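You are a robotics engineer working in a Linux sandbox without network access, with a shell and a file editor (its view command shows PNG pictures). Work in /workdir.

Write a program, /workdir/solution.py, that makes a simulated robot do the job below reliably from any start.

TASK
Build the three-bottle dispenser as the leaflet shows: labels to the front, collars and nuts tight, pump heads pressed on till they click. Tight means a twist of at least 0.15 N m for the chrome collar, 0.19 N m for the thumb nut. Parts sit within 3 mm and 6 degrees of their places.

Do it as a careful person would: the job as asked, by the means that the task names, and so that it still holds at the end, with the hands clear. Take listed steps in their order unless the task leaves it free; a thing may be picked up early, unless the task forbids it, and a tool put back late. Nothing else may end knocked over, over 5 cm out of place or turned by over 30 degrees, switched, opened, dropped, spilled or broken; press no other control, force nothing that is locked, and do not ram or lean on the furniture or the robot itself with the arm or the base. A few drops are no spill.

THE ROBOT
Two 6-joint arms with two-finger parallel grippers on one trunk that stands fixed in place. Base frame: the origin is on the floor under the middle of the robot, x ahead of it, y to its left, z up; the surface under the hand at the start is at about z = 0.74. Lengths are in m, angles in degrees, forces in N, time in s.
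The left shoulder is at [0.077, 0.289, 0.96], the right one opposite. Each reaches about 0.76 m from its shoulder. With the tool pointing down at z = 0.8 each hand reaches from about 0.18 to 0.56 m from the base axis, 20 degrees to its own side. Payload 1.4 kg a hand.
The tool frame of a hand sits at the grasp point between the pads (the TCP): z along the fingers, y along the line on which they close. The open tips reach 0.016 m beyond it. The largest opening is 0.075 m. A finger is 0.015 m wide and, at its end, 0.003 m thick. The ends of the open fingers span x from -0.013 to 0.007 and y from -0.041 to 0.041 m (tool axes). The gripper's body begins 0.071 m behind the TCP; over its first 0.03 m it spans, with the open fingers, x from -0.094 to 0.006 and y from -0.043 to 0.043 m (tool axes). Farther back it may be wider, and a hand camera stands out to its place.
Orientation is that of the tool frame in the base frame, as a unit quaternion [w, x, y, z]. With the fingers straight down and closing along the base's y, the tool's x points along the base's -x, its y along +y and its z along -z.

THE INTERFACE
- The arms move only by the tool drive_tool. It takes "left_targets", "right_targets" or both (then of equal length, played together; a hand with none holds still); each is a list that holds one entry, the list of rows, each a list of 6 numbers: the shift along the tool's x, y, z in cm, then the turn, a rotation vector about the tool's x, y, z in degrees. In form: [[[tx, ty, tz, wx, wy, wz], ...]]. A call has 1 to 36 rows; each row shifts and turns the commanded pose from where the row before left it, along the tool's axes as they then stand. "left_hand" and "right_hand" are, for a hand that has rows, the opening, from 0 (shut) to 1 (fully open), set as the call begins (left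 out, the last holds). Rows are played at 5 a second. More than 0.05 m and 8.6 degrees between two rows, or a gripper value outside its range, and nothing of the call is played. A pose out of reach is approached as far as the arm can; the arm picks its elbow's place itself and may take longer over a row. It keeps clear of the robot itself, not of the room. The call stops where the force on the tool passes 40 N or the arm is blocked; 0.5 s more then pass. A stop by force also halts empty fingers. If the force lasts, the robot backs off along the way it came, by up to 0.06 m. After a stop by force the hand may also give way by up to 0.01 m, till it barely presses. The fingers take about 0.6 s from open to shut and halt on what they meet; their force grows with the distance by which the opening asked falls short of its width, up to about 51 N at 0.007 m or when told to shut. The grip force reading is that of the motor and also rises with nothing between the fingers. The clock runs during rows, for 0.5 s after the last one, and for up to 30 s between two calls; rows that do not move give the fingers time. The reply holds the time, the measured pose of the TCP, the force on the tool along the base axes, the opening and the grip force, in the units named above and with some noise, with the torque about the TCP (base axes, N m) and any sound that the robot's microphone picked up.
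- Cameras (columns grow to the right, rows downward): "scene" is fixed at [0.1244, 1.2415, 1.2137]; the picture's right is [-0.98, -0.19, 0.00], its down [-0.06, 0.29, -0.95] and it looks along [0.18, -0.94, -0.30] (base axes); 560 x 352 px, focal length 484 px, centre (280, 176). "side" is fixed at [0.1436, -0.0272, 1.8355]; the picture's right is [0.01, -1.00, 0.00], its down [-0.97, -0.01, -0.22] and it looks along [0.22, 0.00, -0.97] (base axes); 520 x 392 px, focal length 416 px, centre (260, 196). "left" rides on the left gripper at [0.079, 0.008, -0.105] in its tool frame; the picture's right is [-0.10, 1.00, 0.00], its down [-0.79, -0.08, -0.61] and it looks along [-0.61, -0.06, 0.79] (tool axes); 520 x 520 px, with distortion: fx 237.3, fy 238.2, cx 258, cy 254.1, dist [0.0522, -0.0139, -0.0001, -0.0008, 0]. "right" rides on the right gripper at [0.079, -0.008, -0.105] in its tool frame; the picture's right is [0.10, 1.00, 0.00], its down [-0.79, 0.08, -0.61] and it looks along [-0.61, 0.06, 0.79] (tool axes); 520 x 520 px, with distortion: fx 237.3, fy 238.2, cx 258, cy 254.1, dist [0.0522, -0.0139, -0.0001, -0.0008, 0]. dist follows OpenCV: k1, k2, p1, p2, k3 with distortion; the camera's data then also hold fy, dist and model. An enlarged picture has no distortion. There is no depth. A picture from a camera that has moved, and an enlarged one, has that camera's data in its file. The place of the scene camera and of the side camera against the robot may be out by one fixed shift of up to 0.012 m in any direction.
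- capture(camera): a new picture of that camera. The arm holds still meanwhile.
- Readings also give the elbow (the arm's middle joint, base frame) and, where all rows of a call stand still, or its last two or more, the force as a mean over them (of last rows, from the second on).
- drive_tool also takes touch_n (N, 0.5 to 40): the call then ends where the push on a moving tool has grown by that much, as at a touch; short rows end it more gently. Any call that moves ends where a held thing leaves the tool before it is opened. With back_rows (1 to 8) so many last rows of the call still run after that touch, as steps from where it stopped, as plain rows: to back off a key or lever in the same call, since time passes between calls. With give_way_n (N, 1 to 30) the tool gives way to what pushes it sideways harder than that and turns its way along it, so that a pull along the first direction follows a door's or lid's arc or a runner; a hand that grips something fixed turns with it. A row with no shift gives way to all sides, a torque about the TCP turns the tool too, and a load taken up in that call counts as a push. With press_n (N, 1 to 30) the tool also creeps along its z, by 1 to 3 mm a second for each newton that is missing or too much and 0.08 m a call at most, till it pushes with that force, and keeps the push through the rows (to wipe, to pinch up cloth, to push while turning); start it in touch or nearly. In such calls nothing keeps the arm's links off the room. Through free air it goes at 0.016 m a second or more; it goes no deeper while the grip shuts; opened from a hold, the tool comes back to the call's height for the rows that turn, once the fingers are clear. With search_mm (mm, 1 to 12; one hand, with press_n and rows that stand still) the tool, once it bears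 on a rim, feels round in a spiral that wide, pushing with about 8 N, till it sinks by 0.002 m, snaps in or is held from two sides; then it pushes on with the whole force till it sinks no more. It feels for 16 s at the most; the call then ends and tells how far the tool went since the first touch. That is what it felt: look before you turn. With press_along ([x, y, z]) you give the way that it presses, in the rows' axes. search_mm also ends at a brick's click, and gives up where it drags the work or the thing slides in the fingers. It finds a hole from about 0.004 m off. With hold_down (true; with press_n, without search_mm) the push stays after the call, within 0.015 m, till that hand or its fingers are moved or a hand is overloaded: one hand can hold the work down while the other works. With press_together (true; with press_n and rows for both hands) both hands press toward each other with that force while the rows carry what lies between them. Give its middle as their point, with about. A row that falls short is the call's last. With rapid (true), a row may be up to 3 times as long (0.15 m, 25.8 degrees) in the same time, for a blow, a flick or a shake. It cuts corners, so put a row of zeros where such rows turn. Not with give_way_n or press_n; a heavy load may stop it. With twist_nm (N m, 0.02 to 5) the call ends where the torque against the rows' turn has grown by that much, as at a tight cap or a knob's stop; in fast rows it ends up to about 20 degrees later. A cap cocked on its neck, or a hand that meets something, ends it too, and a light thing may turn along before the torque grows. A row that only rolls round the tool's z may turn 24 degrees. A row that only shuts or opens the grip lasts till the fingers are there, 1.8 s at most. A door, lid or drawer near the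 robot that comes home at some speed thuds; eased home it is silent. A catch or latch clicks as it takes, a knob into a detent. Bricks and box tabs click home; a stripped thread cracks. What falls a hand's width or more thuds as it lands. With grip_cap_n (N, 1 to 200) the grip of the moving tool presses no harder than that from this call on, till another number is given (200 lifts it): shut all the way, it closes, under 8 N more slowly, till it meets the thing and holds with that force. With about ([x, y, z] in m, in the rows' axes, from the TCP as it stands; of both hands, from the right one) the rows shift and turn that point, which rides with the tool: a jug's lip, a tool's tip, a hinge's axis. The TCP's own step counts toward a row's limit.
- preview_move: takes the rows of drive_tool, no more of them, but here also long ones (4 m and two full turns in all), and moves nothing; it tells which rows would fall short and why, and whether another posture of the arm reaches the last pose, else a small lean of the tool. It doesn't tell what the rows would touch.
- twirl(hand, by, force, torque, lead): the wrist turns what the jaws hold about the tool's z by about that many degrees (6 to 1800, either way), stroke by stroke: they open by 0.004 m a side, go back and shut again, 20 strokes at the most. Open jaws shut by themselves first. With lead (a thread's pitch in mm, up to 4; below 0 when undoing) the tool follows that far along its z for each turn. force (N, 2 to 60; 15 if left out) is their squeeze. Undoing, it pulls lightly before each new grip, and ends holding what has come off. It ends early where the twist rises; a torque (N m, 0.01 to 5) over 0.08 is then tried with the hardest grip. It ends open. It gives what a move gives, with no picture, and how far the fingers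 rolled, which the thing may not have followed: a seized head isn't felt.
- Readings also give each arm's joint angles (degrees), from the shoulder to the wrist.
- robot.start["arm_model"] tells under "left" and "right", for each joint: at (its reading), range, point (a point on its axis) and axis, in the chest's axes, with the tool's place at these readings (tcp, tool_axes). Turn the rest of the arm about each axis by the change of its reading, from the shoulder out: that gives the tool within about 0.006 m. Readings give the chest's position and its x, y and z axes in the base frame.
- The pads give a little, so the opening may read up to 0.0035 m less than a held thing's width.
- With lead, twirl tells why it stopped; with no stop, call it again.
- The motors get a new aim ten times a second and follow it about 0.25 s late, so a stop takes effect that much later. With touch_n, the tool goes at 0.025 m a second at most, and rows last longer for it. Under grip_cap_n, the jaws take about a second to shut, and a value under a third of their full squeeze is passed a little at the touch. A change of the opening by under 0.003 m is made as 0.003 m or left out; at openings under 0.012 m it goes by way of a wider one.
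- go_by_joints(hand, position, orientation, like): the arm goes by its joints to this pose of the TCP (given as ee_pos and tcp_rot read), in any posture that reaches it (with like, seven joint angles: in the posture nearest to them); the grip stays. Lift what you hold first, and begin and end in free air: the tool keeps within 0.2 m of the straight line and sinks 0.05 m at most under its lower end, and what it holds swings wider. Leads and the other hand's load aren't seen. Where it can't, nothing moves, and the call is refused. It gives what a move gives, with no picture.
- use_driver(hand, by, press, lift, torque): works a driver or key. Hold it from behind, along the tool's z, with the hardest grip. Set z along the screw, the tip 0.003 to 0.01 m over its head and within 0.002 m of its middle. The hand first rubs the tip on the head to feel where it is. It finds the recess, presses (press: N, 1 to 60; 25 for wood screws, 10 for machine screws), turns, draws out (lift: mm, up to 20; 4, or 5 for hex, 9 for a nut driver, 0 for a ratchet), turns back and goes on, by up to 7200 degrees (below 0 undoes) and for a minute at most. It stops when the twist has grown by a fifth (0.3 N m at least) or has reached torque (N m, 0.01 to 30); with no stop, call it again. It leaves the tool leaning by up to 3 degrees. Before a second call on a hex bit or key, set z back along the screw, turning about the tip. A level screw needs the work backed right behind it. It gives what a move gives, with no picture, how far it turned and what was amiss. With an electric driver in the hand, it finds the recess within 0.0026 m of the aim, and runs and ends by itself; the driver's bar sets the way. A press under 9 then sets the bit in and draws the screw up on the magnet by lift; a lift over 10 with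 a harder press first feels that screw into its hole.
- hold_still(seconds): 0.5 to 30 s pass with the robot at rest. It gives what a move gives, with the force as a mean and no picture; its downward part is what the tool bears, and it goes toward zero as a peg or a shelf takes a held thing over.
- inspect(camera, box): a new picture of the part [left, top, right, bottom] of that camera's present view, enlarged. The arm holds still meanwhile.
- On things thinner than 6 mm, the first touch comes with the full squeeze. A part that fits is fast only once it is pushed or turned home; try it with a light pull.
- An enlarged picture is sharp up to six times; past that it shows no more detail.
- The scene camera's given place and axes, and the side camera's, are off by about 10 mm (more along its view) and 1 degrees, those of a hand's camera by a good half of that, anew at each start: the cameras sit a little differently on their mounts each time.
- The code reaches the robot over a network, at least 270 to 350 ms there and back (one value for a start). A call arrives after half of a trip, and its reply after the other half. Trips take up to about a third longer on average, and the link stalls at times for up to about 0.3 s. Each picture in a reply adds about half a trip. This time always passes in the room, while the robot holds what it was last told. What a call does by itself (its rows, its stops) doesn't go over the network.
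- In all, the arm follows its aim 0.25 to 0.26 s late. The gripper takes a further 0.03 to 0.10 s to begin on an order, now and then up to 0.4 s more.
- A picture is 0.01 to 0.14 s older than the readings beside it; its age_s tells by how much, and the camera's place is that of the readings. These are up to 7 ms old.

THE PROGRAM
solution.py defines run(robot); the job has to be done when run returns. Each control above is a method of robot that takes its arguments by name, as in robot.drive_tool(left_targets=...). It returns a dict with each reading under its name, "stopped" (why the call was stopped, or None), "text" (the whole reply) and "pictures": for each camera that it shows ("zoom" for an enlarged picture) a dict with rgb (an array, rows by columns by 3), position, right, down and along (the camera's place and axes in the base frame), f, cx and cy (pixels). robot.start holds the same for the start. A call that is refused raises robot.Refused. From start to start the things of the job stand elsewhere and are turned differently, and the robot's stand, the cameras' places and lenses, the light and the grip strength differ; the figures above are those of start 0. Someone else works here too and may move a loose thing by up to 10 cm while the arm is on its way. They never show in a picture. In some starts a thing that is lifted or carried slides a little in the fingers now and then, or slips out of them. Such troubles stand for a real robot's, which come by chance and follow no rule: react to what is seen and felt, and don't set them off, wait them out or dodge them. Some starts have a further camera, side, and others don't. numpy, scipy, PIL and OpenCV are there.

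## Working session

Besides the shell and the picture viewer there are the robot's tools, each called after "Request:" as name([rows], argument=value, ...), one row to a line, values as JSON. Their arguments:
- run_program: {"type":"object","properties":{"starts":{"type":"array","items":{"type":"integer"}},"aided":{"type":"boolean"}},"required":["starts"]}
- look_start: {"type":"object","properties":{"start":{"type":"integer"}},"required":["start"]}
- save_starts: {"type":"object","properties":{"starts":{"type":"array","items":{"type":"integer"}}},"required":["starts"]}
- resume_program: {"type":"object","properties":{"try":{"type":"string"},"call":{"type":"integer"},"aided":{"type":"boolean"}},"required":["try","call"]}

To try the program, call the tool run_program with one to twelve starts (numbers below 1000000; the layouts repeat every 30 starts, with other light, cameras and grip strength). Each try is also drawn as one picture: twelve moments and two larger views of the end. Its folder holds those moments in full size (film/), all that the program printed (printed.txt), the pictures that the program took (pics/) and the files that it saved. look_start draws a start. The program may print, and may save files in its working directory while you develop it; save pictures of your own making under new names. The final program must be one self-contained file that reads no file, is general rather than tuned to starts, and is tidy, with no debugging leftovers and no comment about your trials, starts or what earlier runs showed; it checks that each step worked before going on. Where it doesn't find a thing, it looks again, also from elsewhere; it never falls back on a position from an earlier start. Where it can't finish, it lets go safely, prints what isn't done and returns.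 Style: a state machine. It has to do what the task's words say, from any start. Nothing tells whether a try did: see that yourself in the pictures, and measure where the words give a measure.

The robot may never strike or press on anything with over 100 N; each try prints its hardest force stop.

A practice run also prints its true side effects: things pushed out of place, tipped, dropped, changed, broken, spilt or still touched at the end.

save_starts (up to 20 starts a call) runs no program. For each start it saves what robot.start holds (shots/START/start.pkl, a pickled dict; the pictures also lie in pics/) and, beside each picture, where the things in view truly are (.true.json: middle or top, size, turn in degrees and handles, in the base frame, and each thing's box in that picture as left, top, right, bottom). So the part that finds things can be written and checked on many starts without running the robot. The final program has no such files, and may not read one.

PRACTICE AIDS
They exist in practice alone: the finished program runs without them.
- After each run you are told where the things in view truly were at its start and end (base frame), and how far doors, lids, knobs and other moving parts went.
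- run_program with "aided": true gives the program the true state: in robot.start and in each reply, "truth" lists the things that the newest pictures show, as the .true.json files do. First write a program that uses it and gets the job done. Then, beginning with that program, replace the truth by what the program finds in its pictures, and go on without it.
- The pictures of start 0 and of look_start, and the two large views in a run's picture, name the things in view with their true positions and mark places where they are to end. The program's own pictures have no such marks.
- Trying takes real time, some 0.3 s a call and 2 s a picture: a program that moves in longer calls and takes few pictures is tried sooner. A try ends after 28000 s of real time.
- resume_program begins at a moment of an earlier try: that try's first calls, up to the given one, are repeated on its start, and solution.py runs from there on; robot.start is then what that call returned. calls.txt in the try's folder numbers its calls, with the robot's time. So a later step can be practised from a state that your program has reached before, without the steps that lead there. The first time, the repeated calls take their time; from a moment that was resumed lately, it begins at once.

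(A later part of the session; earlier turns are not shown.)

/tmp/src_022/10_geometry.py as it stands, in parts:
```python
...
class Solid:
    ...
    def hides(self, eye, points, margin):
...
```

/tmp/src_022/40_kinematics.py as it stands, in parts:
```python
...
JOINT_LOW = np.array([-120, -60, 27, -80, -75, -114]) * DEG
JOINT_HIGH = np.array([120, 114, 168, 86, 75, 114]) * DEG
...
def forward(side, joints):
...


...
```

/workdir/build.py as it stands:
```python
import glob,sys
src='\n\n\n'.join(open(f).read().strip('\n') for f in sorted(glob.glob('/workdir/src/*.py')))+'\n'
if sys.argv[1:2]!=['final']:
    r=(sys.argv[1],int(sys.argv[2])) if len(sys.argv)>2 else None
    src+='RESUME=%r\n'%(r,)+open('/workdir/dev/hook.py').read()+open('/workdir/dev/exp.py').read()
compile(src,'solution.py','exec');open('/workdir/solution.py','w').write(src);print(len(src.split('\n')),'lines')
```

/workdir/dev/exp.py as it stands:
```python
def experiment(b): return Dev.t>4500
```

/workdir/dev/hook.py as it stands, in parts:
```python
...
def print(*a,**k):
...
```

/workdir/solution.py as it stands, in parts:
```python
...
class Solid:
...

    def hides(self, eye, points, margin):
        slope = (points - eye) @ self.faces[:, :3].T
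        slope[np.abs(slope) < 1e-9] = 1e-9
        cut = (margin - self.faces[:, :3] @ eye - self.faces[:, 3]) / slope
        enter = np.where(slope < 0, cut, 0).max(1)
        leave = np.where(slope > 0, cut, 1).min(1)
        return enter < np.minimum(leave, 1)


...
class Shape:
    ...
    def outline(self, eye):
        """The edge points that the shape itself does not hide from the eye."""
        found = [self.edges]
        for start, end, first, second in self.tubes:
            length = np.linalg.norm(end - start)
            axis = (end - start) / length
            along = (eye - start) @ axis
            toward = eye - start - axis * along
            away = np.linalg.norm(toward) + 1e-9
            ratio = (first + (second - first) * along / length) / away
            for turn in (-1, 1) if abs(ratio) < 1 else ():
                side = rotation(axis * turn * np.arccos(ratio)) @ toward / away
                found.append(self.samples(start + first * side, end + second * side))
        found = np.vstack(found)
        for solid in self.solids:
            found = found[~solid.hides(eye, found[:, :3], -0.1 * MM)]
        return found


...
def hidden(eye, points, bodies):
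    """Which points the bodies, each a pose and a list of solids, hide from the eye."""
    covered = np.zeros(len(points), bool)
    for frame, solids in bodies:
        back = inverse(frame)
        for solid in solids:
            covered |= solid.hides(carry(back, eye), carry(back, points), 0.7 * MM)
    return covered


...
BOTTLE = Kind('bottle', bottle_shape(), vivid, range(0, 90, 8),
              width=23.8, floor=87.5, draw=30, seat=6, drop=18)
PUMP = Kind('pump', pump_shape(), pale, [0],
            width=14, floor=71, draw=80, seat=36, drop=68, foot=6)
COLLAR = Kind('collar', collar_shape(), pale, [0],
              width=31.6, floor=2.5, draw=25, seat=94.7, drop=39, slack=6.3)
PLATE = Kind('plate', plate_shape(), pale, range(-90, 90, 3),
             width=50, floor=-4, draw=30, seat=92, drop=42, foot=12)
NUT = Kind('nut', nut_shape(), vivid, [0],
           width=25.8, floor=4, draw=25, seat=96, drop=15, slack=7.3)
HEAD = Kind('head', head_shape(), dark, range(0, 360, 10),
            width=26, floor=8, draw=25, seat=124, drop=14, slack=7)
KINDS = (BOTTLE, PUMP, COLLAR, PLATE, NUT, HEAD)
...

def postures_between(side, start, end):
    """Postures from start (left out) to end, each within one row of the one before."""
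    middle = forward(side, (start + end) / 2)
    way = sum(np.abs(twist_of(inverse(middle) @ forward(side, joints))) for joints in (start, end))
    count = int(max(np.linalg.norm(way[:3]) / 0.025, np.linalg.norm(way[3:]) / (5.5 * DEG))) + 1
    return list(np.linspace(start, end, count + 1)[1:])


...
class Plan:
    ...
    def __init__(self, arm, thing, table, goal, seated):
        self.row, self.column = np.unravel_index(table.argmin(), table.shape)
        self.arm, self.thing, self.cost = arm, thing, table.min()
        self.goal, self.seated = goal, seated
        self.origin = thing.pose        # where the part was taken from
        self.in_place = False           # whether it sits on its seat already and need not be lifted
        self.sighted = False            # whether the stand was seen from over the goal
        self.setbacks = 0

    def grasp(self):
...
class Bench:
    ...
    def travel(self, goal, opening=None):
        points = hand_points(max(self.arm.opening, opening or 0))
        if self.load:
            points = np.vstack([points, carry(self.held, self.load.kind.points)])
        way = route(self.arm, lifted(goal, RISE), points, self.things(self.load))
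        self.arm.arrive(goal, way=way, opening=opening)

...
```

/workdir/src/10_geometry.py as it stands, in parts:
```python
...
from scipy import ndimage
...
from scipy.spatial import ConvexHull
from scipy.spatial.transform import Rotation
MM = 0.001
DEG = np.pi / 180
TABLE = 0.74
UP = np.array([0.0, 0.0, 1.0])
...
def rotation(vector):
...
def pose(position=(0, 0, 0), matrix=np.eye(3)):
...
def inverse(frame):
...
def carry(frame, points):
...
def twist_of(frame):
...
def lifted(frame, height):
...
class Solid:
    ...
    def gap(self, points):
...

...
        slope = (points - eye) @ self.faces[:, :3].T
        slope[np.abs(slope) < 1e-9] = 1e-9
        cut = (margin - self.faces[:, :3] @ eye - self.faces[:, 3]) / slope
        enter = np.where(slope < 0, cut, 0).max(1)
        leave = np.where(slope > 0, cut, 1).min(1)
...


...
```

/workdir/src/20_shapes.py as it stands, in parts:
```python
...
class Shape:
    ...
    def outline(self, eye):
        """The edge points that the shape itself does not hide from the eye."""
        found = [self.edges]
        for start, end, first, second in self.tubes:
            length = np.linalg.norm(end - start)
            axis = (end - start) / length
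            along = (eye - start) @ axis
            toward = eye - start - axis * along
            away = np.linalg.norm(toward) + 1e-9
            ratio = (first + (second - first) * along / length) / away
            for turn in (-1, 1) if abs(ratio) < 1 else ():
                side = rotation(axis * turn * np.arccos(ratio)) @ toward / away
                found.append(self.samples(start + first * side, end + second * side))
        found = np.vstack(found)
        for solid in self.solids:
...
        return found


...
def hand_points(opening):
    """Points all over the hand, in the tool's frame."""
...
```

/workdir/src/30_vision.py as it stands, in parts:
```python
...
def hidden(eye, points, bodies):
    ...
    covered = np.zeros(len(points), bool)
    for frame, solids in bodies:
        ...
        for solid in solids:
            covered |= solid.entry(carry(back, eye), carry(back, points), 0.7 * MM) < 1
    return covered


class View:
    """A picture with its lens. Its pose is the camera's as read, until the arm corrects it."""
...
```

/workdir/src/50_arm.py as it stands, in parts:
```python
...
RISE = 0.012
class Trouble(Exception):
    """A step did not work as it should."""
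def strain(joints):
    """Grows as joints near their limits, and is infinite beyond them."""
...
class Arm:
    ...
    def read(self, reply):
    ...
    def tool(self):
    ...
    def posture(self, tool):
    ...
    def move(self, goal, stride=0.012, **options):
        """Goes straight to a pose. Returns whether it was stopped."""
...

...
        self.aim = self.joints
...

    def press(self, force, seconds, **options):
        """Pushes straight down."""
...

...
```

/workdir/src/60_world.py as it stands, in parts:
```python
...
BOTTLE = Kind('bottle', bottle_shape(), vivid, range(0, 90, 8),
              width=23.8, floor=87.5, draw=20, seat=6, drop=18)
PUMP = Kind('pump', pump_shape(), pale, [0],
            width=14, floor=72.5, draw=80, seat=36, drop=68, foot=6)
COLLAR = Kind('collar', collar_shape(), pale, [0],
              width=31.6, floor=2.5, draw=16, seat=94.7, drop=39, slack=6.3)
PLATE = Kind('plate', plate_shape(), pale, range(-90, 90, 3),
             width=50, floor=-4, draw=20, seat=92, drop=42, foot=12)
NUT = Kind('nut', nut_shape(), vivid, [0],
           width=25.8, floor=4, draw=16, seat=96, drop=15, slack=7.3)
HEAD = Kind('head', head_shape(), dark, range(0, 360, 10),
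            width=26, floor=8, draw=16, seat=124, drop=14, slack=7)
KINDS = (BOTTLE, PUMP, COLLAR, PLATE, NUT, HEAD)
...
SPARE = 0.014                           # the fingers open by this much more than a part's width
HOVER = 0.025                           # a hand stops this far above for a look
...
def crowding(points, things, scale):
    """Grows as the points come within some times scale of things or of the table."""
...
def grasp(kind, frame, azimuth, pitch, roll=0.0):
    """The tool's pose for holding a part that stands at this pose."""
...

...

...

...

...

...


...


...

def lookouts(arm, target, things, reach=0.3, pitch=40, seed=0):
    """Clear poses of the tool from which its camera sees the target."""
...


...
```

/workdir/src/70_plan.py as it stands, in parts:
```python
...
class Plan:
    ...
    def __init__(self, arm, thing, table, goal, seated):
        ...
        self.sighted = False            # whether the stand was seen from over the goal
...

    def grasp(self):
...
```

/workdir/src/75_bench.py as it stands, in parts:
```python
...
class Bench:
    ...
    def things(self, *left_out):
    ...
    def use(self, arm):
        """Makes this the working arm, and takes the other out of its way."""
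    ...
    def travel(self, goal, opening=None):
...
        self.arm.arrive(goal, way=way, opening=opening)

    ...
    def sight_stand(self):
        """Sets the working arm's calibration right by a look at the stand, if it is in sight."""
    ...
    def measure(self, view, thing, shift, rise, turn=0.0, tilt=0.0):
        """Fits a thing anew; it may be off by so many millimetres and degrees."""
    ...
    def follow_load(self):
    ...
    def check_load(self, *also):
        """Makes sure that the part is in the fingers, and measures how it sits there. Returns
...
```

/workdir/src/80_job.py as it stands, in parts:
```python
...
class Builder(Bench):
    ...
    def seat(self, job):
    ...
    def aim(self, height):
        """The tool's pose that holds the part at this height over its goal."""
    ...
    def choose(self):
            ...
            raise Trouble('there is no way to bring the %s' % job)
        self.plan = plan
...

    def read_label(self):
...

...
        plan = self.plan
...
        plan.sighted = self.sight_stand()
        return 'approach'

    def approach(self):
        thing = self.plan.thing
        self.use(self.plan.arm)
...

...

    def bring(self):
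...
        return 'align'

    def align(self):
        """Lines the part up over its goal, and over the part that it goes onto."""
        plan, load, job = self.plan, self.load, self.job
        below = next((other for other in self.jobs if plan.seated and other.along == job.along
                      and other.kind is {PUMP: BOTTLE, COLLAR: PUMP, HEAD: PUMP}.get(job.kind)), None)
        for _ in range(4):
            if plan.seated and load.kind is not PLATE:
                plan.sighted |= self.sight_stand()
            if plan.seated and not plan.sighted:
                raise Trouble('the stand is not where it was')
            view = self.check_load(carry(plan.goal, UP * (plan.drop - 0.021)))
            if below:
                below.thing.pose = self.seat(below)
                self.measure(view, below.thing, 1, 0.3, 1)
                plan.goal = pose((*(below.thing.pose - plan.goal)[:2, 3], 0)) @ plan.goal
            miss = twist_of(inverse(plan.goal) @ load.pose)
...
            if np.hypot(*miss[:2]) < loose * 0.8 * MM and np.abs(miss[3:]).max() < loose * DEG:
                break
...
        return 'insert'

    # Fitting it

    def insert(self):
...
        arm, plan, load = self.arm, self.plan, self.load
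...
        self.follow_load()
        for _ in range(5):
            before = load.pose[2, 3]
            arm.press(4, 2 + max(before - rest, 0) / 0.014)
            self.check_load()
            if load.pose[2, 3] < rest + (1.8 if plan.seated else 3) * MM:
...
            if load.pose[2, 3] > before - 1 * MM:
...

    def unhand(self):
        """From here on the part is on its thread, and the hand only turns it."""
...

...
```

```bash
cd /workdir && cp -r src /tmp/src_022 && python3 - <<'E'
import re
def sub(f,a,b):
    s=open(f).read();assert s.count(a)==1,(f,a,s.count(a));open(f,'w').write(s.replace(a,b))
sub('src/10_geometry.py','from scipy.spatial import ConvexHull','from scipy.sparse.csgraph import dijkstra\nfrom scipy.spatial import ConvexHull')
sub('src/10_geometry.py','''    def hides(self, eye, points, margin):
        slope''','''    def entry(self, eye, points, margin):
        """The share of the way from the eye to each point that is free of the body."""
        slope''')
sub('src/10_geometry.py','        return enter < np.minimum(leave, 1)\n','        return np.where(enter < np.minimum(leave, 1), enter, 1)\n')
sub('src/20_shapes.py','found = found[~solid.hides(eye, found[:, :3], -0.1 * MM)]','found = found[solid.entry(eye, found[:, :3], -0.1 * MM) == 1]')
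sub('src/30_vision.py','solid.hides(carry(back, eye), carry(back, points), 0.7 * MM)','solid.entry(carry(back, eye), carry(back, points), 0.7 * MM) < 1')
s=open('src/60_world.py').read()
a=s.index('def postures_between');b=s.index('def lookouts')
s=s[:a]+'''class Relief:
    """How high the table and the things on it reach, with a margin all round."""

    CELL = 4 * MM
    GRID = np.moveaxis(np.mgrid[-0.1:0.9:CELL, -0.9:0.9:CELL], 0, 2)

    def __init__(self, things, margin):
        self.heights = np.full(self.GRID.shape[:2], TABLE + margin)
        for thing in things:
            corners, back = thing.corners(), inverse(thing.pose)
            cells = tuple(map(slice, self.cell(corners.min(0) - 2 * margin),
                              self.cell(corners.max(0) + 2 * margin) + 1))
            floor = np.insert(self.GRID[cells].reshape(-1, 2), 2, 0, axis=1)
            for solid in thing.shape.solids:
                free = solid.entry(carry(back, UP * 1000), carry(back, floor), margin)
                self.heights[cells] = np.maximum(
                    self.heights[cells], 1000 * (1 - free).reshape(self.heights[cells].shape))

    def cell(self, points):
        index = np.round((points[..., :2] - self.GRID[0, 0]) / self.CELL).astype(int)
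        return np.clip(index, 0, np.array(self.heights.shape) - 1)

    def lift(self, points):
        """How much higher the points have to be (or may be lower) to be clear."""
        return (self.heights[tuple(self.cell(points).T)] - points[:, 2]).max()


def paced(side, stops):
    """Postures through these stops (the first left out), one for each row, at an even pace."""
    dense = np.vstack([np.linspace(*pair, 4, endpoint=False) for pair in zip(stops, stops[1:])]
                      + [stops[-1]])
    tools = [forward(side, joints) for joints in dense]
    moves = np.array([twist_of(inverse(last) @ tool) for last, tool in zip(tools, tools[1:])])
    rows = np.r_[0, np.cumsum(np.maximum(np.linalg.norm(moves[:, :3], axis=1) / 0.025,
                                         np.linalg.norm(moves[:, 3:], axis=1) / (5.5 * DEG)))]
    times = np.linspace(0, rows[-1], int(rows[-1]) + 2)[1:]
    return list(np.array([np.interp(times, rows, angles) for angles in dense.T]).T)


def route(arm, goal, hand, load, things):
    """The postures that take the hand to a pose, round or over what is in the way. hand and load
    are points in the tool's frame. A load is kept low over the table wherever there is room."""
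    points, relief = np.vstack([hand, load]), Relief(things, 0.014 if len(load) else 0.02)
    ends = [arm.aim, arm.posture(goal)]
    direct = [arm.calibration.tool(joints) for joints in [arm.aim] + paced(arm.side, ends)]
    heading = np.arctan2(*(goal - direct[0])[1::-1, 3])
    lanes = [pose(rotation(UP * heading)[:, 1] * 0.025 * lane) for lane in range(-7, 8)]
    tools = np.array([lane @ tool for tool in direct for lane in lanes])
    lifts = np.array([relief.lift(carry(tool, points)) for tool in tools])
    tools[:, 2, 3] += lifts if len(load) else np.maximum(lifts, 0)
    heights = np.array([carry(tool, load)[:, 2].min() - TABLE if len(load) else 0 for tool in tools])
    strains = np.minimum([strain(arm.posture(tool)) for tool in tools], 100)
    grid = np.argwhere(np.ones((len(direct), len(lanes))))
    steps = tools[:, None, :3, 3] - tools[:, :3, 3]
    costs = ((np.hypot(steps[..., 0], steps[..., 1]) + np.abs(steps[..., 2]) + 2 * MM)
             * (1 + (heights[:, None] + heights) / 0.06) + 0.02 * strains)
    costs[np.abs(grid[:, None] - grid).max(2) != 1] = 0
    chain = [len(tools) - 1 - len(lanes) // 2]
    before = dijkstra(costs, indices=len(lanes) // 2, return_predecessors=True)[1]
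    while before[chain[0]] >= 0:
        chain.insert(0, before[chain[0]])
    tools = tools[chain]
    tools[:, 2, 3] = ndimage.maximum_filter1d(tools[:, 2, 3], 3)
    tools[[0, -1], 2, 3] = np.maximum(tools[[0, -1], 2, 3], (direct[0][2, 3], goal[2, 3]))
    stops = np.clip([arm.posture(tool) for tool in tools], JOINT_LOW + 2 * DEG, JOINT_HIGH - 2 * DEG)
    path = paced(arm.side, [ends[0], *stops, ends[1]])
    if any(crowding(carry(arm.calibration.tool(joints), points), things, MM) >= 100
           for joints in path[1:]):
        raise Trouble('no clear way for the %s hand' % arm.side)
    return path


'''+s[b:]
open('src/60_world.py','w').write(s)
sub('src/60_world.py','width=23.8, floor=87.5, draw=30','width=23.8, floor=87.5, draw=20')
sub('src/60_world.py','width=14, floor=71,','width=14, floor=72.5,')
sub('src/60_world.py','floor=2.5, draw=25','floor=2.5, draw=16')
sub('src/60_world.py','floor=-4, draw=30','floor=-4, draw=20')
sub('src/60_world.py','floor=4, draw=25','floor=4, draw=16')
sub('src/60_world.py','floor=8, draw=25','floor=8, draw=16')
sub('src/75_bench.py','''        points = hand_points(max(self.arm.opening, opening or 0))
        if self.load:
            points = np.vstack([points, carry(self.held, self.load.kind.points)])
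        way = route(self.arm, lifted(goal, RISE), points, self.things(self.load))
''','''        hand = hand_points(max(self.arm.opening, opening or 0))
        load = carry(self.held, self.load.kind.points) if self.load else hand[:0]
        way = route(self.arm, lifted(goal, RISE), hand, load, self.things(self.load))
''')
sub('src/50_arm.py','''    def press(self''','''    def nudge(self, goal):
        """Corrects the pose by a small step, which adds to those before it until the joints give."""
        self.aim = self.joints
        self.move(goal, rest=3)

    def press(self''')
s=open('src/80_job.py').read()
a=s.index('    def bring(self)');b=s.index('    def unhand(self)')
s=s[:a]+'''    def bring(self):
        self.travel(self.aim(self.plan.drop + 0.006))
        return 'align'

    def align(self):
        """Lines the part up over its goal, and over the part that it goes onto."""
        plan, load, job = self.plan, self.load, self.job
        below = next((other for other in self.jobs if plan.seated and other.along == job.along
                      and other.kind is {PUMP: BOTTLE, COLLAR: PUMP, HEAD: PUMP}.get(job.kind)), None)
        for _ in range(4):
            if plan.seated and load.kind is not PLATE:
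                plan.sighted |= self.sight_stand()
            if plan.seated and not plan.sighted:
                raise Trouble('the stand is not where it was')
            view = self.check_load(carry(plan.goal, UP * (plan.drop - 0.021)))
            if below:
                below.thing.pose = self.seat(below)
                self.measure(view, below.thing, 1, 0.3, 1)
                plan.goal = pose((*(below.thing.pose - plan.goal)[:2, 3], 0)) @ plan.goal
            miss = twist_of(inverse(plan.goal) @ load.pose)
            loose = 1 if plan.seated else 4
            if np.hypot(*miss[:2]) < loose * 0.8 * MM and np.abs(miss[3:]).max() < loose * DEG:
                break
            self.arm.nudge(self.aim(miss[2] - 1 * MM))
        return 'insert'

    # Fitting it

    def insert(self):
        """Lowers the part until it rests. If it catches on the way, the hand feels for the hole,
        and if that fails too, takes the part up a little to line it up anew."""
        arm, plan, load = self.arm, self.plan, self.load
        rest, felt = plan.goal[2, 3] + plan.slack, False
        self.follow_load()
        for _ in range(5):
            before = load.pose[2, 3]
            arm.press(4, 2 + max(before - rest, 0) / 0.014)
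            self.check_load()
            if load.pose[2, 3] < rest + (1.8 if plan.seated else 3) * MM:
                return 'release' if not plan.slack else 'click' if load.kind is HEAD else 'unhand'
            if load.pose[2, 3] > before - 1 * MM:
                if felt:
                    break
                felt = True
                arm.press(8, 1, search_mm=3)
                self.follow_load()
        plan.catches += 1
        if plan.catches % 3 == 0:
            raise Trouble('the %s does not go down' % load.kind.name)
        arm.press(1, 1)
        arm.move(lifted(arm.tool, 0.012), stride=0.004)
        return 'align'

'''+s[b:]
open('src/80_job.py','w').write(s)
sub('src/80_job.py','''        self.plan = plan
        return 'approach'
''','''        self.plan = plan
        return 'preview' if plan.seated and (job.kind is PLATE or job.tries > 2) else 'approach'
''')
sub('src/80_job.py','''    def approach(self):
''','''    def preview(self):
        """Sights the stand from where the hand is going to be, as the part may hide it there."""
        plan = self.plan
        self.use(plan.arm)
        self.travel(lifted(plan.goal, plan.drop + HOVER) @ inverse(plan.thing.pose) @ plan.grasp(),
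                    plan.thing.kind.width + SPARE)
        plan.sighted = self.sight_stand()
        return 'approach'

    def approach(self):
''')
sub('src/70_plan.py','        self.setbacks = 0\n','        self.setbacks = self.catches = 0\n')
E
cat > dev/t22.py <<'E'
exec(open('/workdir/dev/lib.py').read())
import time
src=open('/workdir/dev/hook.py').read()
def load_state(run,n):
    st=pickle.load(open('/workdir/runs/%s/s/start.pkl'%run,'rb'))
    class Un(pickle.Unpickler):
        def persistent_load(s,i):
            if i=='robot':return None
            k,v=i.split(':')
            if k=='view':return View(st[v]) if v else None
            if k=='shape':return globals()[v] if v.isupper() else globals()[v.upper()].shape
            return globals()[v]
    return Un(open('/workdir/runs/%s/s/%04d.pkl'%(run,n),'rb')).load()
def states(run,name):
    return [int(l.split()[2][1:]) for l in open('/workdir/runs/%s/dev.log'%run) if l.startswith('== '+name+' ')]
if __name__=='__main__':
  for run in sys.argv[1:]:
    for n in states(run,'bring')[:15]:
        b=load_state(run,n)
        if b.state!='bring': continue
        b.follow_load();t0=time.time();arm=b.arm
        down=max(0,b.load.pose[2,3]-b.plan.origin[2,3]-b.load.kind.draw);arm.aim=arm.posture(lifted(arm.tool,-down))
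        try: p=route(arm,lifted(b.aim(b.plan.drop+.006),RISE),hand_points(arm.opening),carry(b.held,b.load.kind.points),b.things(b.load))
        except Trouble as e: print(run,n,b.load.kind.name,e);continue
        P=np.array([(arm.calibration.tool(j)@b.held)[:3,3] for j in p])
        print(n,b.load.kind.name,'%.1fs'%(time.time()-t0),' '.join('%d'%z for z in (P[:,2]-TABLE)/MM),'gap %.0f'%(min(t.gap(carry(arm.calibration.tool(j),np.vstack([hand_points(arm.opening),carry(b.held,b.load.kind.points)]))) for j in p for t in b.things(b.load))/MM))
E
python3 dev/t22.py 022_start7 022_start11
```

```text
78 bottle 0.1s 15 14 14 25 38 38 38 39 41 gap 14
113 bottle 0.2s 14 15 15 15 16 16 16 17 17 17 18 18 18 18 18 18 18 18 18 18 18 18 18 18 18 17 17 17 17 17 17 16 16 16 16 18 38 38 38 38 41 gap 14
139 bottle 0.1s 14 14 14 14 14 14 14 14 14 14 14 14 27 38 38 38 38 41 gap 14
172 pump 0.1s 88 88 78 55 34 18 14 14 14 14 14 14 14 14 14 14 14 14 14 29 47 68 89 110 119 121 gap 14
191 pump 0.1s 87 87 73 52 33 15 14 14 14 14 14 23 43 64 86 109 119 121 gap 14
217 pump 0.1s 88 87 80 57 34 14 14 14 14 14 25 39 48 67 90 114 117 121 gap 14
246 collar 0.1s 14 14 14 14 14 23 28 28 28 28 28 26 25 23 14 14 14 16 27 41 59 80 102 125 146 147 151 gap 14
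275 collar 0.1s 20 20 32 40 45 61 71 83 103 124 146 146 151 gap 12
299 collar 0.1s 24 19 14 15 21 38 59 79 94 113 134 147 147 151 gap 10
022_start7 315 plate no clear way for the left hand
339 nut 0.1s 14 30 33 33 28 21 14 14 14 16 16 34 55 76 97 112 122 123 128 gap 14
361 nut 0.1s 14 14 14 14 14 19 27 28 28 26 19 14 14 14 18 35 57 80 101 116 122 122 128 gap 14
382 head 0.1s 14 14 14 14 14 24 42 45 67 90 111 132 147 148 155 gap 14
78 bottle 0.1s 14 14 14 14 19 27 31 38 38 38 38 42 gap 14
102 bottle 0.1s 14 14 14 14 14 14 14 14 14 14 14 14 14 14 20 37 38 38 38 41 gap 14
129 bottle 0.1s 15 16 16 17 17 18 18 18 18 18 18 18 17 17 16 16 21 38 38 38 41 gap 14
158 pump 0.1s 87 87 80 60 40 24 14 14 14 14 14 14 14 14 14 14 14 14 14 22 41 63 86 109 119 121 gap 14
187 pump 0.1s 86 87 84 60 37 14 14 14 14 14 14 17 38 60 83 107 119 121 gap 14
217 pump 0.1s 87 87 82 61 42 27 27 15 14 29 41 49 71 93 116 117 121 gap 14
246 collar 0.1s 14 14 14 22 30 30 30 17 14 14 14 14 14 14 14 34 57 80 103 125 146 147 151 gap 14
262 collar 0.1s 27 27 37 54 69 71 85 108 130 142 146 151 gap 14
277 collar 0.1s 39 63 86 86 65 42 20 14 14 14 14 14 25 38 47 70 94 117 134 147 147 151 gap 10
022_start11 298 collar no clear way for the right hand
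022_start11 327 plate no clear way for the left hand
022_start11 332 plate no clear way for the left hand
022_start11 337 plate no clear way for the left hand
022_start11 354 plate no clear way for the left hand
022_start11 359 plate no clear way for the left hand
```

```bash
cd /workdir && cat > dev/t23.py <<'E'
exec(open('/workdir/dev/t22.py').read().split("if __name__")[0])
_c=crowding
for run,n in (('022_start7',315),('022_start11',298),('022_start11',327)):
    b=load_state(run,n);b.follow_load();arm=b.arm;print(run,n,b.stand.pose[:3,3],b.plan.seated,b.plan.origin[:3,3],b.load.pose[:3,3])
    def crowding(points,things,scale):
        print('   ',points[-200:].mean(0),[(t.kind.name if t.kind else [k for k,v in globals().items() if v is t.shape],round(t.gap(points)/MM)) for t in things if t.gap(points)<.008],round((points[:,2].min()-TABLE)/MM));return 0
    p=route(arm,lifted(b.aim(b.plan.drop+.006),RISE),hand_points(arm.opening),carry(b.held,b.load.kind.points),b.things(b.load))
    print(np.array(p)[::3]/DEG)
E
python3 dev/t23.py
```

```text
022_start7 315 [ 0.46 -0.03  0.74] True [0.57 0.27 0.75] [0.57 0.27 0.77]
    [0.57 0.24 0.76] [] 14
    [0.57 0.22 0.76] [] 14
    [0.57 0.2  0.76] [] 14
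    [0.56 0.17 0.76] [] 14
    [0.56 0.15 0.76] [] 14
    [0.57 0.13 0.76] [] 14
    [0.57 0.11 0.76] [] 14
    [0.57 0.09 0.77] [] 26
    [0.56 0.08 0.79] [] 45
    [0.56 0.07 0.81] [] 66
    [0.55 0.06 0.83] [] 85
    [0.54 0.04 0.84] [] 97
    [0.52 0.05 0.83] [('bottle', 6), ('bottle', 8), ('bottle', 4), ('pump', 5), ('collar', 3)] 84
    [0.49 0.05 0.83] [(['STAND'], 3), ('bottle', -6), ('bottle', -6), ('bottle', -10), ('pump', -5), ('pump', -2), ('pump', -1), ('collar', -6)] 69
    [0.48 0.05 0.83] [(['STAND'], 0), ('bottle', -5), ('bottle', -6), ('bottle', -12), ('pump', -3), ('pump', -2), ('pump', 0), ('collar', -6)] 68
    [0.49 0.04 0.85] [(['STAND'], 7), ('bottle', 4), ('bottle', 2), ('bottle', -2), ('pump', -3), ('pump', -2), ('pump', -2), ('collar', -6), ('collar', -7), ('collar', -1)] 94
    [0.49 0.02 0.87] [('pump', -1), ('pump', -3), ('pump', -1)] 121
    [0.49 0.01 0.89] [] 143
    [ 0.48 -0.    0.89] [] 145
    [ 0.47 -0.02  0.89] [] 145
[[ -3.24  58.65  61.71  50.76  10.23  85.87]
 [-11.1   59.45  61.37  49.22   9.22  77.92]
 [-18.17  64.94  50.55  53.56   8.31  70.78]
 [-23.69  65.82  41.63  60.83   7.6   65.19]
 [-28.53  66.28  29.    72.92   6.98  60.3 ]
 [-31.13  67.62  30.11  82.86   6.65  57.67]
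 [-33.78  54.81  40.49  72.14   6.3   55.  ]]
022_start11 298 [0.46 0.06 0.74] True [ 0.55 -0.28  0.74] [ 0.47 -0.02  0.86]
[[ 32.03  20.02 108.45   2.29 -10.94  -5.77]]
022_start11 327 [0.46 0.06 0.74] True [0.57 0.37 0.75] [0.57 0.36 0.78]
    [0.57 0.33 0.76] [] 14
    [0.57 0.31 0.76] [] 14
    [0.56 0.28 0.76] [] 14
    [0.56 0.26 0.76] [] 14
    [0.55 0.23 0.76] [] 14
    [0.56 0.21 0.76] [] 14
    [0.57 0.19 0.77] [] 23
    [0.56 0.18 0.79] [] 41
    [0.56 0.17 0.81] [] 62
    [0.55 0.16 0.83] [] 83
    [0.54 0.14 0.85] [] 97
    [0.52 0.13 0.83] [('collar', 7)] 86
    [0.51 0.13 0.82] [('bottle', -7), ('bottle', -3), ('bottle', -5), ('pump', -2), ('pump', 4), ('collar', -6), ('collar', 5)] 71
    [0.5  0.12 0.85] [('bottle', 2), ('bottle', 5), ('bottle', 5), ('pump', 2), ('pump', 6), ('pump', 6), ('collar', -2), ('collar', 1), ('collar', 1)] 97
    [0.5  0.11 0.87] [('pump', 7), ('pump', 8), ('collar', 8)] 122
    [0.49 0.1  0.89] [] 144
    [0.48 0.09 0.89] [] 145
    [0.47 0.07 0.89] [] 144
[[  3.08  66.25  47.81  63.94  11.49  90.93]
 [ -5.02  64.    53.31  59.48  10.44  82.78]
 [-12.63  67.25  46.82  61.55   9.46  75.12]
 [-17.6   66.23  37.79  70.86   8.81  70.12]
 [-22.56  66.8   31.37  80.25   8.17  65.13]
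 [-25.78  57.19  41.68  77.73   7.75  61.88]
 [-32.21  48.01  53.53  71.2    6.92  55.41]]
```

```bash
cd /workdir && python3 - <<'E'
def sub(f,a,b):
    s=open(f).read();assert s.count(a)==1,(f,a,s.count(a));open(f,'w').write(s.replace(a,b))
sub('src/60_world.py','''    strains = np.minimum([strain(arm.posture(tool)) for tool in tools], 100)
''','''    rises = ndimage.maximum_filter(tools[:, 2, 3].reshape(-1, len(lanes)), 3).ravel() - tools[:, 2, 3]
    strains = np.minimum([max(strain(arm.posture(lifted(tool, height))) for height in {0, rise})
                          for tool, rise in zip(tools, rises)], 300)
''')
E
python3 dev/t22.py 022_start{6,7,8,9,10,11,12,13} 021_start5 | grep -E "plate|no clear" | cut -c1-150
```

```text
022_start6 170 plate no clear way for the left hand
190 plate 0.0s 130 151 gap 22
315 plate 0.1s 22 20 20 20 27 39 39 39 39 39 39 28 20 20 20 25 38 54 73 94 116 136 149 149 151 gap 13
281 plate 0.1s 22 20 20 20 20 20 20 34 57 80 102 120 136 152 153 153 150 151 gap 14
022_start8 286 plate no clear way for the left hand
022_start8 291 plate no clear way for the left hand
314 plate 0.1s 22 21 21 21 21 21 21 36 59 83 105 122 137 153 154 154 147 151 gap 14
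022_start8 319 plate no clear way for the left hand
022_start8 324 plate no clear way for the left hand
340 plate 0.1s 21 20 20 20 20 20 20 35 59 82 104 121 136 152 153 153 147 151 gap 14
022_start8 345 plate no clear way for the left hand
331 plate 0.1s 20 18 18 18 18 18 18 18 18 18 24 43 66 89 112 136 150 150 151 152 gap 14
022_start9 336 plate no clear way for the left hand
022_start9 341 plate no clear way for the left hand
365 plate 0.1s 20 19 19 19 19 19 19 19 19 19 26 45 67 90 113 137 151 151 152 152 gap 14
022_start9 370 plate no clear way for the left hand
022_start9 375 plate no clear way for the left hand
324 plate 0.1s 22 20 20 20 20 26 38 39 39 39 39 26 20 21 21 25 35 51 70 92 115 135 149 149 151 gap 14
022_start10 329 plate no clear way for the left hand
022_start10 334 plate no clear way for the left hand
357 plate 0.1s 22 22 22 22 22 22 22 39 60 80 100 118 129 145 153 153 152 gap 15
022_start10 362 plate no clear way for the left hand
022_start10 367 plate no clear way for the left hand
022_start11 298 collar no clear way for the right hand
327 plate 0.1s 23 22 22 22 22 30 39 39 39 39 35 22 22 22 23 36 52 69 91 114 135 150 150 151 gap 14
022_start11 332 plate no clear way for the left hand
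022_start11 337 plate no clear way for the left hand
354 plate 0.1s 23 22 22 22 22 30 39 39 39 39 35 22 22 22 23 36 52 69 91 114 135 150 150 151 gap 14
022_start11 359 plate no clear way for the left hand
270 plate 0.1s 19 17 17 17 17 17 17 17 31 51 72 93 115 137 148 148 148 151 gap 14
307 plate 0.1s 19 18 18 18 18 18 18 18 18 18 18 39 63 87 111 132 144 150 149 151 gap 14
400 plate 0.1s 19 18 18 18 18 18 18 18 18 18 18 38 62 86 109 130 143 149 148 152 gap 14
```

```bash
cd /workdir && cp dev/exp_noscrew.py dev/exp.py && python3 build.py
```

```text
1946 lines
```

Request:
run_program(starts=[6,8,12,14], aided=true)

```text
start 6: the program ran to its end; ended at 868 s after 398 calls; force stops 0; side effects: none; picture: runs/023_start6/film.png
truly, at the start (base frame, m): square shampoo bottle middle [0.393, 0.313, 0.789], turned 104.0 degrees; white pump middle [0.5, -0.252, 0.795], turned -90.0 degrees; square body wash bottle middle [0.238, 0.406, 0.789], turned -81.0 degrees; white pump middle [0.5, -0.3, 0.795], turned -90.0 degrees; square hand soap bottle middle [0.214, 0.234, 0.789], turned -102.0 degrees; white pump middle [0.5, -0.348, 0.795], turned -90.0 degrees; locking plate middle [0.48, 0.3, 0.754], turned -90.0 degrees; chrome collar middle [0.28, -0.243, 0.747], turned -79.0 degrees; pump head middle [0.46, -0.175, 0.75], turned -145.0 degrees; chrome collar middle [0.316, -0.326, 0.747], turned 23.0 degrees; pump head middle [0.292, -0.16, 0.75], turned -43.0 degrees; chrome collar middle [0.414, -0.393, 0.747], turned -115.0 degrees; pump head middle [0.234, -0.352, 0.75], turned -45.0 degrees; thumb nut middle [0.222, -0.266, 0.747], turned -22.0 degrees; thumb nut middle [0.206, -0.209, 0.747], turned -100.0 degrees; dispenser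 stand middle [0.37, 0.0, 0.795], turned -90.0 degrees
truly, at the end (base frame, m): square shampoo bottle middle [0.369, 0.062, 0.795], turned -90.0 degrees; white pump middle [0.369, 0.062, 0.825], turned -133.0 degrees; square body wash bottle middle [0.37, 0.0, 0.795], turned -90.0 degrees; white pump middle [0.371, -0.062, 0.825], turned 172.0 degrees; square hand soap bottle middle [0.37, -0.062, 0.795], turned -90.0 degrees; white pump middle [0.37, 0.0, 0.825], turned -116.0 degrees; locking plate middle [0.37, 0.001, 0.834], turned -90.0 degrees; chrome collar middle [0.37, -0.062, 0.848], turned -67.0 degrees; pump head middle [0.46, -0.175, 0.75], turned -145.0 degrees; chrome collar middle [0.37, 0.0, 0.848], turned 152.0 degrees; pump head middle [0.292, -0.16, 0.75], turned -43.0 degrees; chrome collar middle [0.369, 0.062, 0.848], turned 2.0 degrees; pump head middle [0.234, -0.352, 0.75], turned -45.0 degrees; thumb nut middle [0.37, 0.116, 0.85], turned 7.0 degrees; thumb nut middle [0.206, -0.209, 0.747], turned -100.0 degrees
calls 398 time 868.3 real 979

start 8: the program ran to its end; ended at 951 s after 450 calls; force stops 0; side effects: none; picture: runs/023_start8/film.png
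truly, at the start (base frame, m): square shampoo bottle middle [0.341, 0.284, 0.789], turned -66.0 degrees; white pump middle [0.6, -0.202, 0.795], turned -90.0 degrees; square body wash bottle middle [0.345, 0.494, 0.789], turned 120.0 degrees; white pump middle [0.6, -0.25, 0.795], turned -90.0 degrees; square hand soap bottle middle [0.387, 0.14, 0.789], turned 4.0 degrees; white pump middle [0.6, -0.298, 0.795], turned -90.0 degrees; locking plate middle [0.58, 0.35, 0.754], turned -90.0 degrees; chrome collar middle [0.623, -0.064, 0.747], turned -69.0 degrees; pump head middle [0.419, -0.165, 0.75], turned -96.0 degrees; chrome collar middle [0.509, -0.217, 0.747], turned -83.0 degrees; pump head middle [0.436, -0.23, 0.75], turned -82.0 degrees; chrome collar middle [0.488, -0.304, 0.747], turned 132.0 degrees; pump head middle [0.419, -0.302, 0.75], turned -80.0 degrees; thumb nut middle [0.315, -0.144, 0.747], turned -115.0 degrees; thumb nut middle [0.354, -0.27, 0.747], turned -81.0 degrees; dispenser stand middle [0.47, 0.05, 0.795], turned -90.0 degrees
truly, at the end (base frame, m): square shampoo bottle middle [0.471, 0.112, 0.795], turned -90.0 degrees; white pump middle [0.47, 0.05, 0.825], turned -28.0 degrees; square body wash bottle middle [0.469, 0.05, 0.795], turned -90.0 degrees; white pump middle [0.498, -0.113, 0.759], turned -59.0 degrees; square hand soap bottle middle [0.47, -0.012, 0.795], turned -90.0 degrees; white pump middle [0.47, 0.112, 0.825], turned -86.0 degrees; locking plate middle [0.471, 0.05, 0.834], turned -90.0 degrees; chrome collar middle [0.623, -0.064, 0.747], turned -69.0 degrees; pump head middle [0.46, 0.112, 0.882], turned -88.0 degrees; chrome collar middle [0.471, 0.112, 0.848], turned -35.0 degrees; pump head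 middle [0.436, -0.23, 0.75], turned -82.0 degrees; chrome collar middle [0.469, 0.05, 0.848], turned 179.0 degrees; pump head middle [0.322, -0.124, 0.75], turned -141.0 degrees; thumb nut middle [0.47, 0.166, 0.85], turned -103.0 degrees; thumb nut middle [0.47, -0.066, 0.85], turned 12.0 degrees
calls 450 time 950.4 real 1357

start 12: the program ran to its end; ended at 1340 s after 574 calls; force stops 0; side effects: none; picture: runs/023_start12/film.png
truly, at the start (base frame, m): square shampoo bottle middle [0.309, 0.365, 0.789], turned -53.0 degrees; white pump middle [0.55, -0.202, 0.795], turned -90.0 degrees; square body wash bottle middle [0.317, 0.451, 0.789], turned -126.0 degrees; white pump middle [0.55, -0.25, 0.795], turned -90.0 degrees; square hand soap bottle middle [0.366, 0.257, 0.789], turned 46.0 degrees; white pump middle [0.55, -0.298, 0.795], turned -90.0 degrees; locking plate middle [0.532, 0.348, 0.754], turned -91.0 degrees; chrome collar middle [0.414, -0.133, 0.747], turned -110.0 degrees; pump head middle [0.338, -0.178, 0.75], turned -51.0 degrees; chrome collar middle [0.478, -0.239, 0.747], turned -123.0 degrees; pump head middle [0.372, -0.255, 0.75], turned -95.0 degrees; chrome collar middle [0.394, -0.368, 0.747], turned -71.0 degrees; pump head middle [0.401, -0.309, 0.75], turned -89.0 degrees; thumb nut middle [0.332, -0.092, 0.747], turned 116.0 degrees; thumb nut middle [0.296, -0.311, 0.747], turned -72.0 degrees; dispenser stand middle [0.42, 0.05, 0.795], turned -90.0 degrees
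truly, at the end (base frame, m): square shampoo bottle middle [0.421, 0.113, 0.795], turned -90.0 degrees; white pump middle [0.42, 0.051, 0.825], turned -39.0 degrees; square body wash bottle middle [0.421, 0.051, 0.795], turned -90.0 degrees; white pump middle [0.421, -0.012, 0.825], turned -122.0 degrees; square hand soap bottle middle [0.421, -0.012, 0.795], turned -90.0 degrees; white pump middle [0.42, 0.112, 0.825], turned -94.0 degrees; locking plate middle [0.42, 0.051, 0.834], turned -90.0 degrees; chrome collar middle [0.421, 0.113, 0.848], turned -141.0 degrees; pump head middle [0.411, 0.051, 0.882], turned -90.0 degrees; chrome collar middle [0.421, -0.012, 0.848], turned -49.0 degrees; pump head middle [0.411, -0.012, 0.881], turned -90.0 degrees; chrome collar middle [0.421, 0.051, 0.848], turned 52.0 degrees; pump head middle [0.411, 0.111, 0.879], turned -84.0 degrees; thumb nut middle [0.42, 0.166, 0.85], turned -127.0 degrees; thumb nut middle [0.42, -0.066, 0.85], turned -53.0 degrees
calls 574 time 1340.0 real 2342

start 14: the program ran to its end; ended at 1052 s after 483 calls; force stops 0; side effects: none; picture: runs/023_start14/film.png
truly, at the start (base frame, m): square shampoo bottle middle [0.355, 0.434, 0.789], turned -32.0 degrees; white pump middle [0.55, -0.152, 0.795], turned -90.0 degrees; square body wash bottle middle [0.454, 0.46, 0.789], turned -47.0 degrees; white pump middle [0.55, -0.2, 0.795], turned -90.0 degrees; square hand soap bottle middle [0.366, 0.307, 0.789], turned -116.0 degrees; white pump middle [0.55, -0.248, 0.795], turned -90.0 degrees; locking plate middle [0.53, 0.4, 0.754], turned -90.0 degrees; chrome collar middle [0.513, -0.095, 0.747], turned -55.0 degrees; pump head middle [0.347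, -0.133, 0.75], turned -134.0 degrees; chrome collar middle [0.437, -0.115, 0.747], turned -101.0 degrees; pump head middle [0.388, -0.191, 0.75], turned -95.0 degrees; chrome collar middle [0.477, -0.181, 0.747], turned -92.0 degrees; pump head middle [0.3, -0.216, 0.75], turned -95.0 degrees; thumb nut middle [0.286, -0.064, 0.747], turned -84.0 degrees; thumb nut middle [0.276, -0.126, 0.747], turned -53.0 degrees; dispenser stand middle [0.42, 0.1, 0.795], turned -90.0 degrees
truly, at the end (base frame, m): square shampoo bottle middle [0.419, 0.162, 0.795], turned -90.0 degrees; white pump middle [0.42, 0.1, 0.825], turned -41.0 degrees; square body wash bottle middle [0.42, 0.1, 0.795], turned -90.0 degrees; white pump middle [0.419, 0.039, 0.825], turned -131.0 degrees; square hand soap bottle middle [0.42, 0.039, 0.795], turned -90.0 degrees; white pump middle [0.42, 0.161, 0.825], turned -91.0 degrees; locking plate middle [0.42, 0.101, 0.834], turned -90.0 degrees; chrome collar middle [0.42, 0.039, 0.848], turned 33.0 degrees; pump head middle [0.41, 0.161, 0.882], turned -90.0 degrees; chrome collar middle [0.419, 0.162, 0.848], turned -100.0 degrees; pump head middle [0.411, 0.1, 0.881], turned -90.0 degrees; chrome collar middle [0.42, 0.1, 0.848], turned -50.0 degrees; pump head middle [0.41, 0.038, 0.882], turned -89.0 degrees; thumb nut middle [0.42, -0.016, 0.85], turned -100.0 degrees; thumb nut middle [0.42, 0.216, 0.85], turned 67.0 degrees; dispenser stand middle [0.42, 0.1, 0.795], turned -90.0 degrees
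calls 483 time 1051.4 real 1281
```

```bash
cd /workdir; for s in 6 8 12 14; do echo "--- $s"; grep -E "^!!" runs/023_start$s/dev.log | cut -c1-150; grep -B3 SLIP runs/023_start$s/dev.log | grep "left the" | cut -c1-50; done; python3 dev/t21.py 023_start{6,8,12,14} | cut -c1-130
```

```text
--- 6
!! approach: no clear way for the left hand
!! approach: no clear way for the left hand
!! choose: there is no way to bring the nut at -116 mm
!! choose: there is no way to bring the nut at -116 mm
!! choose: there is no way to bring the nut at -116 mm
!! choose: there is no way to bring the nut at -116 mm
!! choose: there is no way to bring the nut at -116 mm
!! choose: there is no way to bring the nut at -116 mm
!! choose: there is no way to bring the nut at -116 mm
!! Not done: nut at -116 mm, head at 62 mm, head at 0 mm, head at -62 mm
!! calls 398 time 868.3 real 979
--- 8
!! bring: the right hand met something
!! SLIP at [  69. -118.   16.] from [ 130. -304.    6.]
!! LANDED ('white pump', [0.498, -0.112, 0.759], [0.731, 0.788], 'tilt', 69, 'moved 78')
!! insert: the head does not go down
!! The dispenser is built.
!! calls 450 time 950.4 real 1357
--- 12
!! insert: the plate does not go down
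!! insert: the plate does not go down
!! approach: the plate is not where it was
!! bring: the left hand met something
!! SLIP at [-141.  -32.   14.] from [ -89. -142.   -1.]
!! LANDED ('thumb nut', [0.267, -0.008, 0.747], [0.74, 0.754], 'tilt', 0, 'moved 41')
!! The dispenser is built.
!! calls 574 time 1340.0 real 2342
--- 14
!! lift: the bottle is not in the fingers
!! SLIP at [-63. 333.  16.] from [-64. 335.  -0.]
!! LANDED ('square shampoo bottle', [0.359, 0.435, 0.789], [0.74, 0.838], 'tilt', 0, 'moved 3')
!! lift: the pump is not in the fingers
!! SLIP at [ 132. -299.   67.] from [ 130. -300.    4.]
!! LANDED ('white pump', [0.55, -0.2, 0.795], [0.746, 0.844], 'tilt', 0, 'moved 14')
!! The dispenser is built.
!! calls 483 time 1051.4 real 1281
t6 bottle l [0.0.]az-120 (-0.8,-0.8) (2.5,-1.7) (0.5,-0.6) | (-0.1,1.4)
t6 bottle l [8.0.]az-30 (-2.0,1.0) (0.4,-0.6) | (-0.4,-0.1)
t6 bottle l [16.0.]az-75 (-1.4,3.0) (-0.6,0.6) (-0.5,-0.2) | (-0.2,1.1)
t6 pump r [23.0.]az75 (0.9,-3.2) (0.4,-0.6) (0.0,0.3) (2.0,3.4) | (-0.7,2.5)
t6 pump r [16.0.]az60 (1.5,-0.5) (0.4,0.1) (3.2,2.3) (0.4,-0.5) | (-1.0,-2.0) (-3.6,-4.7)
t6 pump r [8.0.]az90 (-2.4,-1.6) (1.3,0.0) (3.3,1.8) (1.8,0.7) | (0.1,-2.1) (-3.3,-1.5)
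t6 collar r [16.0.]az-75 (2.4,-2.1) (-0.9,0.7) | (-0.9,0.4) (-0.1,0.3)
t6 collar r [8.0.]az-45 (2.6,-0.2) (0.0,-0.9) | (-0.4,0.0)
t6 collar r [8.0.]az75 (1.6,-0.1) (-0.7,-2.1) (-1.4,-1.4) (-0.8,-0.8) | (0.1,-0.1)
t6 nut l [42.0.]az-90 (1.0,-0.5) (-0.3,-0.2) | (-0.6,-1.3)
t8 bottle l [16.0.]az-45 (-1.7,0.6) (-1.9,1.8) (1.6,0.3) (-1.4,0.3) | (0.1,-0.3)
t8 bottle l [16.0.]az-90 (-0.9,0.2) (1.8,-0.0) (-4.6,2.6) (-1.4,0.5) | (0.0,2.5)
t8 bottle l [23.0.]az-60 (-4.5,1.0) (-1.6,1.9) (2.0,-0.5) (0.3,0.7) | (-0.8,-0.7)
t8 pump r [36.0.]az45 (1.6,-2.6) (0.7,-1.3) | (3.5,0.9)
t8 pump r [30.0.]az0 (1.0,0.7) (1.3,1.0) (-0.1,-0.2) (-0.1,-0.2) | (5.1,3.0)
t8 collar r [36.0.]az0 (2.5,-0.5) (4.9,1.9) (2.5,1.4) (0.8,-0.2) | (1.8,-0.2)
t8 collar r [30.0.]az0 (2.3,0.7) (1.5,-0.1) | (0.8,-0.3)
t8 nut l [16.0.]az-60 (2.8,-1.2) (2.8,-1.4) (-1.2,-0.1) (-1.7,0.5) | (-0.7,0.5)
t8 nut r [16.0.]az-45 (0.7,-2.4) (0.9,-1.2) (2.8,0.2) (-1.7,-0.7) | (-0.7,-1.0)
t8 head l [30.0.]az-30 (2.1,-0.5) (1.8,-0.3) (-0.7,-0.4) (0.4,-0.5) | (1.3,0.4)
t8 head r [30.0.]az30 (1.3,-1.5) | (5.5,0.4) (5.9,1.5) (7.8,-2.8)
t8 head r [30.0.]az30 (1.4,-5.5) (-1.0,-5.5) (1.0,0.5) (1.3,0.6) | (5.4,2.0) (6.5,3.1) (8.2,0.8)
t8 head r [30.0.]az30 (-1.4,-6.8) (2.9,-1.6) (-1.3,-2.0) (-1.7,-2.2) | (5.5,2.0) (5.8,2.5) (6.9,0.3)
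t8 head r [30.0.]az30 (-12.1,-11.7) (-5.3,-3.8) (-3.8,-2.4) (-4.0,-1.1) | (-3.6,-1.0)
12 bottle l [8.0.]az0 (-1.5,1.2) (2.8,-1.6) (0.7,-1.1) (-1.7,0.5) | (-0.8,0.2)
12 bottle l [16.0.]az-75 (-2.5,3.3) (-0.9,0.7) (-1.0,0.7) (1.3,-0.3) | (-0.5,-0.1)
12 pump r [30.0.]az60 (2.4,-1.4) (-0.1,-0.7) | (3.3,3.0)
12 pump r [23.0.]az0 (1.5,0.1) (0.5,1.2) (2.4,3.9) (-2.4,-0.7) | (1.3,1.7)
12 pump r [16.0.]az75 (1.1,0.7) (3.5,1.8) (2.3,-0.8) (1.2,-1.8) | (-3.7,-5.7) (-2.3,-5.3)
12 collar r [30.0.]az75 (0.4,-1.0) (0.9,-0.2) | (1.3,0.1)
12 collar r [16.0.]az-75 (-0.6,-0.1) (2.4,2.6) (2.6,3.5) (0.6,1.2) | (-1.4,-0.1)
12 collar r [30.0.]az0 (1.4,0.6) (0.1,-0.4) (1.2,-1.8) (0.5,-1.9) | (0.2,0.9)
12 nut l [8.0.]az-75 (1.0,-0.6) (-1.1,0.1) (-0.4,-0.4) | (0.0,0.0)
12 nut r [0.0.]az-60 (2.1,-0.7) (0.4,0.1) | (-0.1,-0.8)
12 head r [30.0.]az30 (3.9,-2.7) (0.3,1.3) (1.3,1.9) (0.8,1.4) | (2.1,2.6) (2.6,2.6) (0.2,-1.7)
12 head r [16.0.]az30 (-0.3,-2.5) (1.5,1.6) (1.0,1.0) | (0.4,0.2)
12 head r [16.0.]az30 (4.4,-1.4) (2.2,-1.8) (1.3,-2.7) (1.4,-0.9) | (0.8,-0.8)
14 bottle l [8.0.]az-30 (-1.9,-0.5) (2.9,-0.7) (0.7,0.6) (0.1,-0.3) | (-0.3,0.5)
14 bottle l [8.0.]az-15 (-1.6,-0.5) (2.5,-1.5) (0.1,0.0) | (-1.0,0.9)
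14 pump r [36.0.]az60 (2.7,-0.3) (-1.8,-2.1) (-1.0,-1.0) (-1.0,-1.3) | (1.1,2.1)
14 pump r [30.0.]az0 (5.6,0.6) (1.2,-3.2) (0.8,-2.4) (-1.2,-0.8) | (-0.2,1.9)
14 pump r [23.0.]az75 (-1.7,-0.7) (-1.5,0.3) | (1.3,2.0)
14 collar l [23.0.]az-45 (1.9,-0.5) (2.1,-0.4) (0.9,0.0) (-0.0,0.4) | (-1.1,0.5)
14 collar r [30.0.]az0 (4.8,0.5) (1.7,3.1) (-0.1,1.0) | (0.1,2.0) (0.3,1.7) (-0.7,-0.1)
14 collar l [42.0.]az-90 (1.6,1.5) (0.6,1.4) (-1.1,0.2) (-0.9,1.5) | (-0.2,2.4)
14 nut l [8.0.]az-75 (-0.7,-2.0) (-0.7,0.0) | (-0.2,-0.3)
14 nut r [16.0.]az90 (0.9,-2.4) (-1.8,0.1) (0.4,1.5) (-1.6,-0.1) | (0.2,-0.9)
14 head l [16.0.]az-15 (2.3,1.2) (-0.0,1.9) (-1.5,-0.4) (-1.6,-0.7) | (-1.0,-0.2)
14 head r [16.0.]az-30 (1.9,-2.5) (0.2,1.4) (-1.8,-0.5) (1.0,2.0) | (-0.1,-0.6)
```

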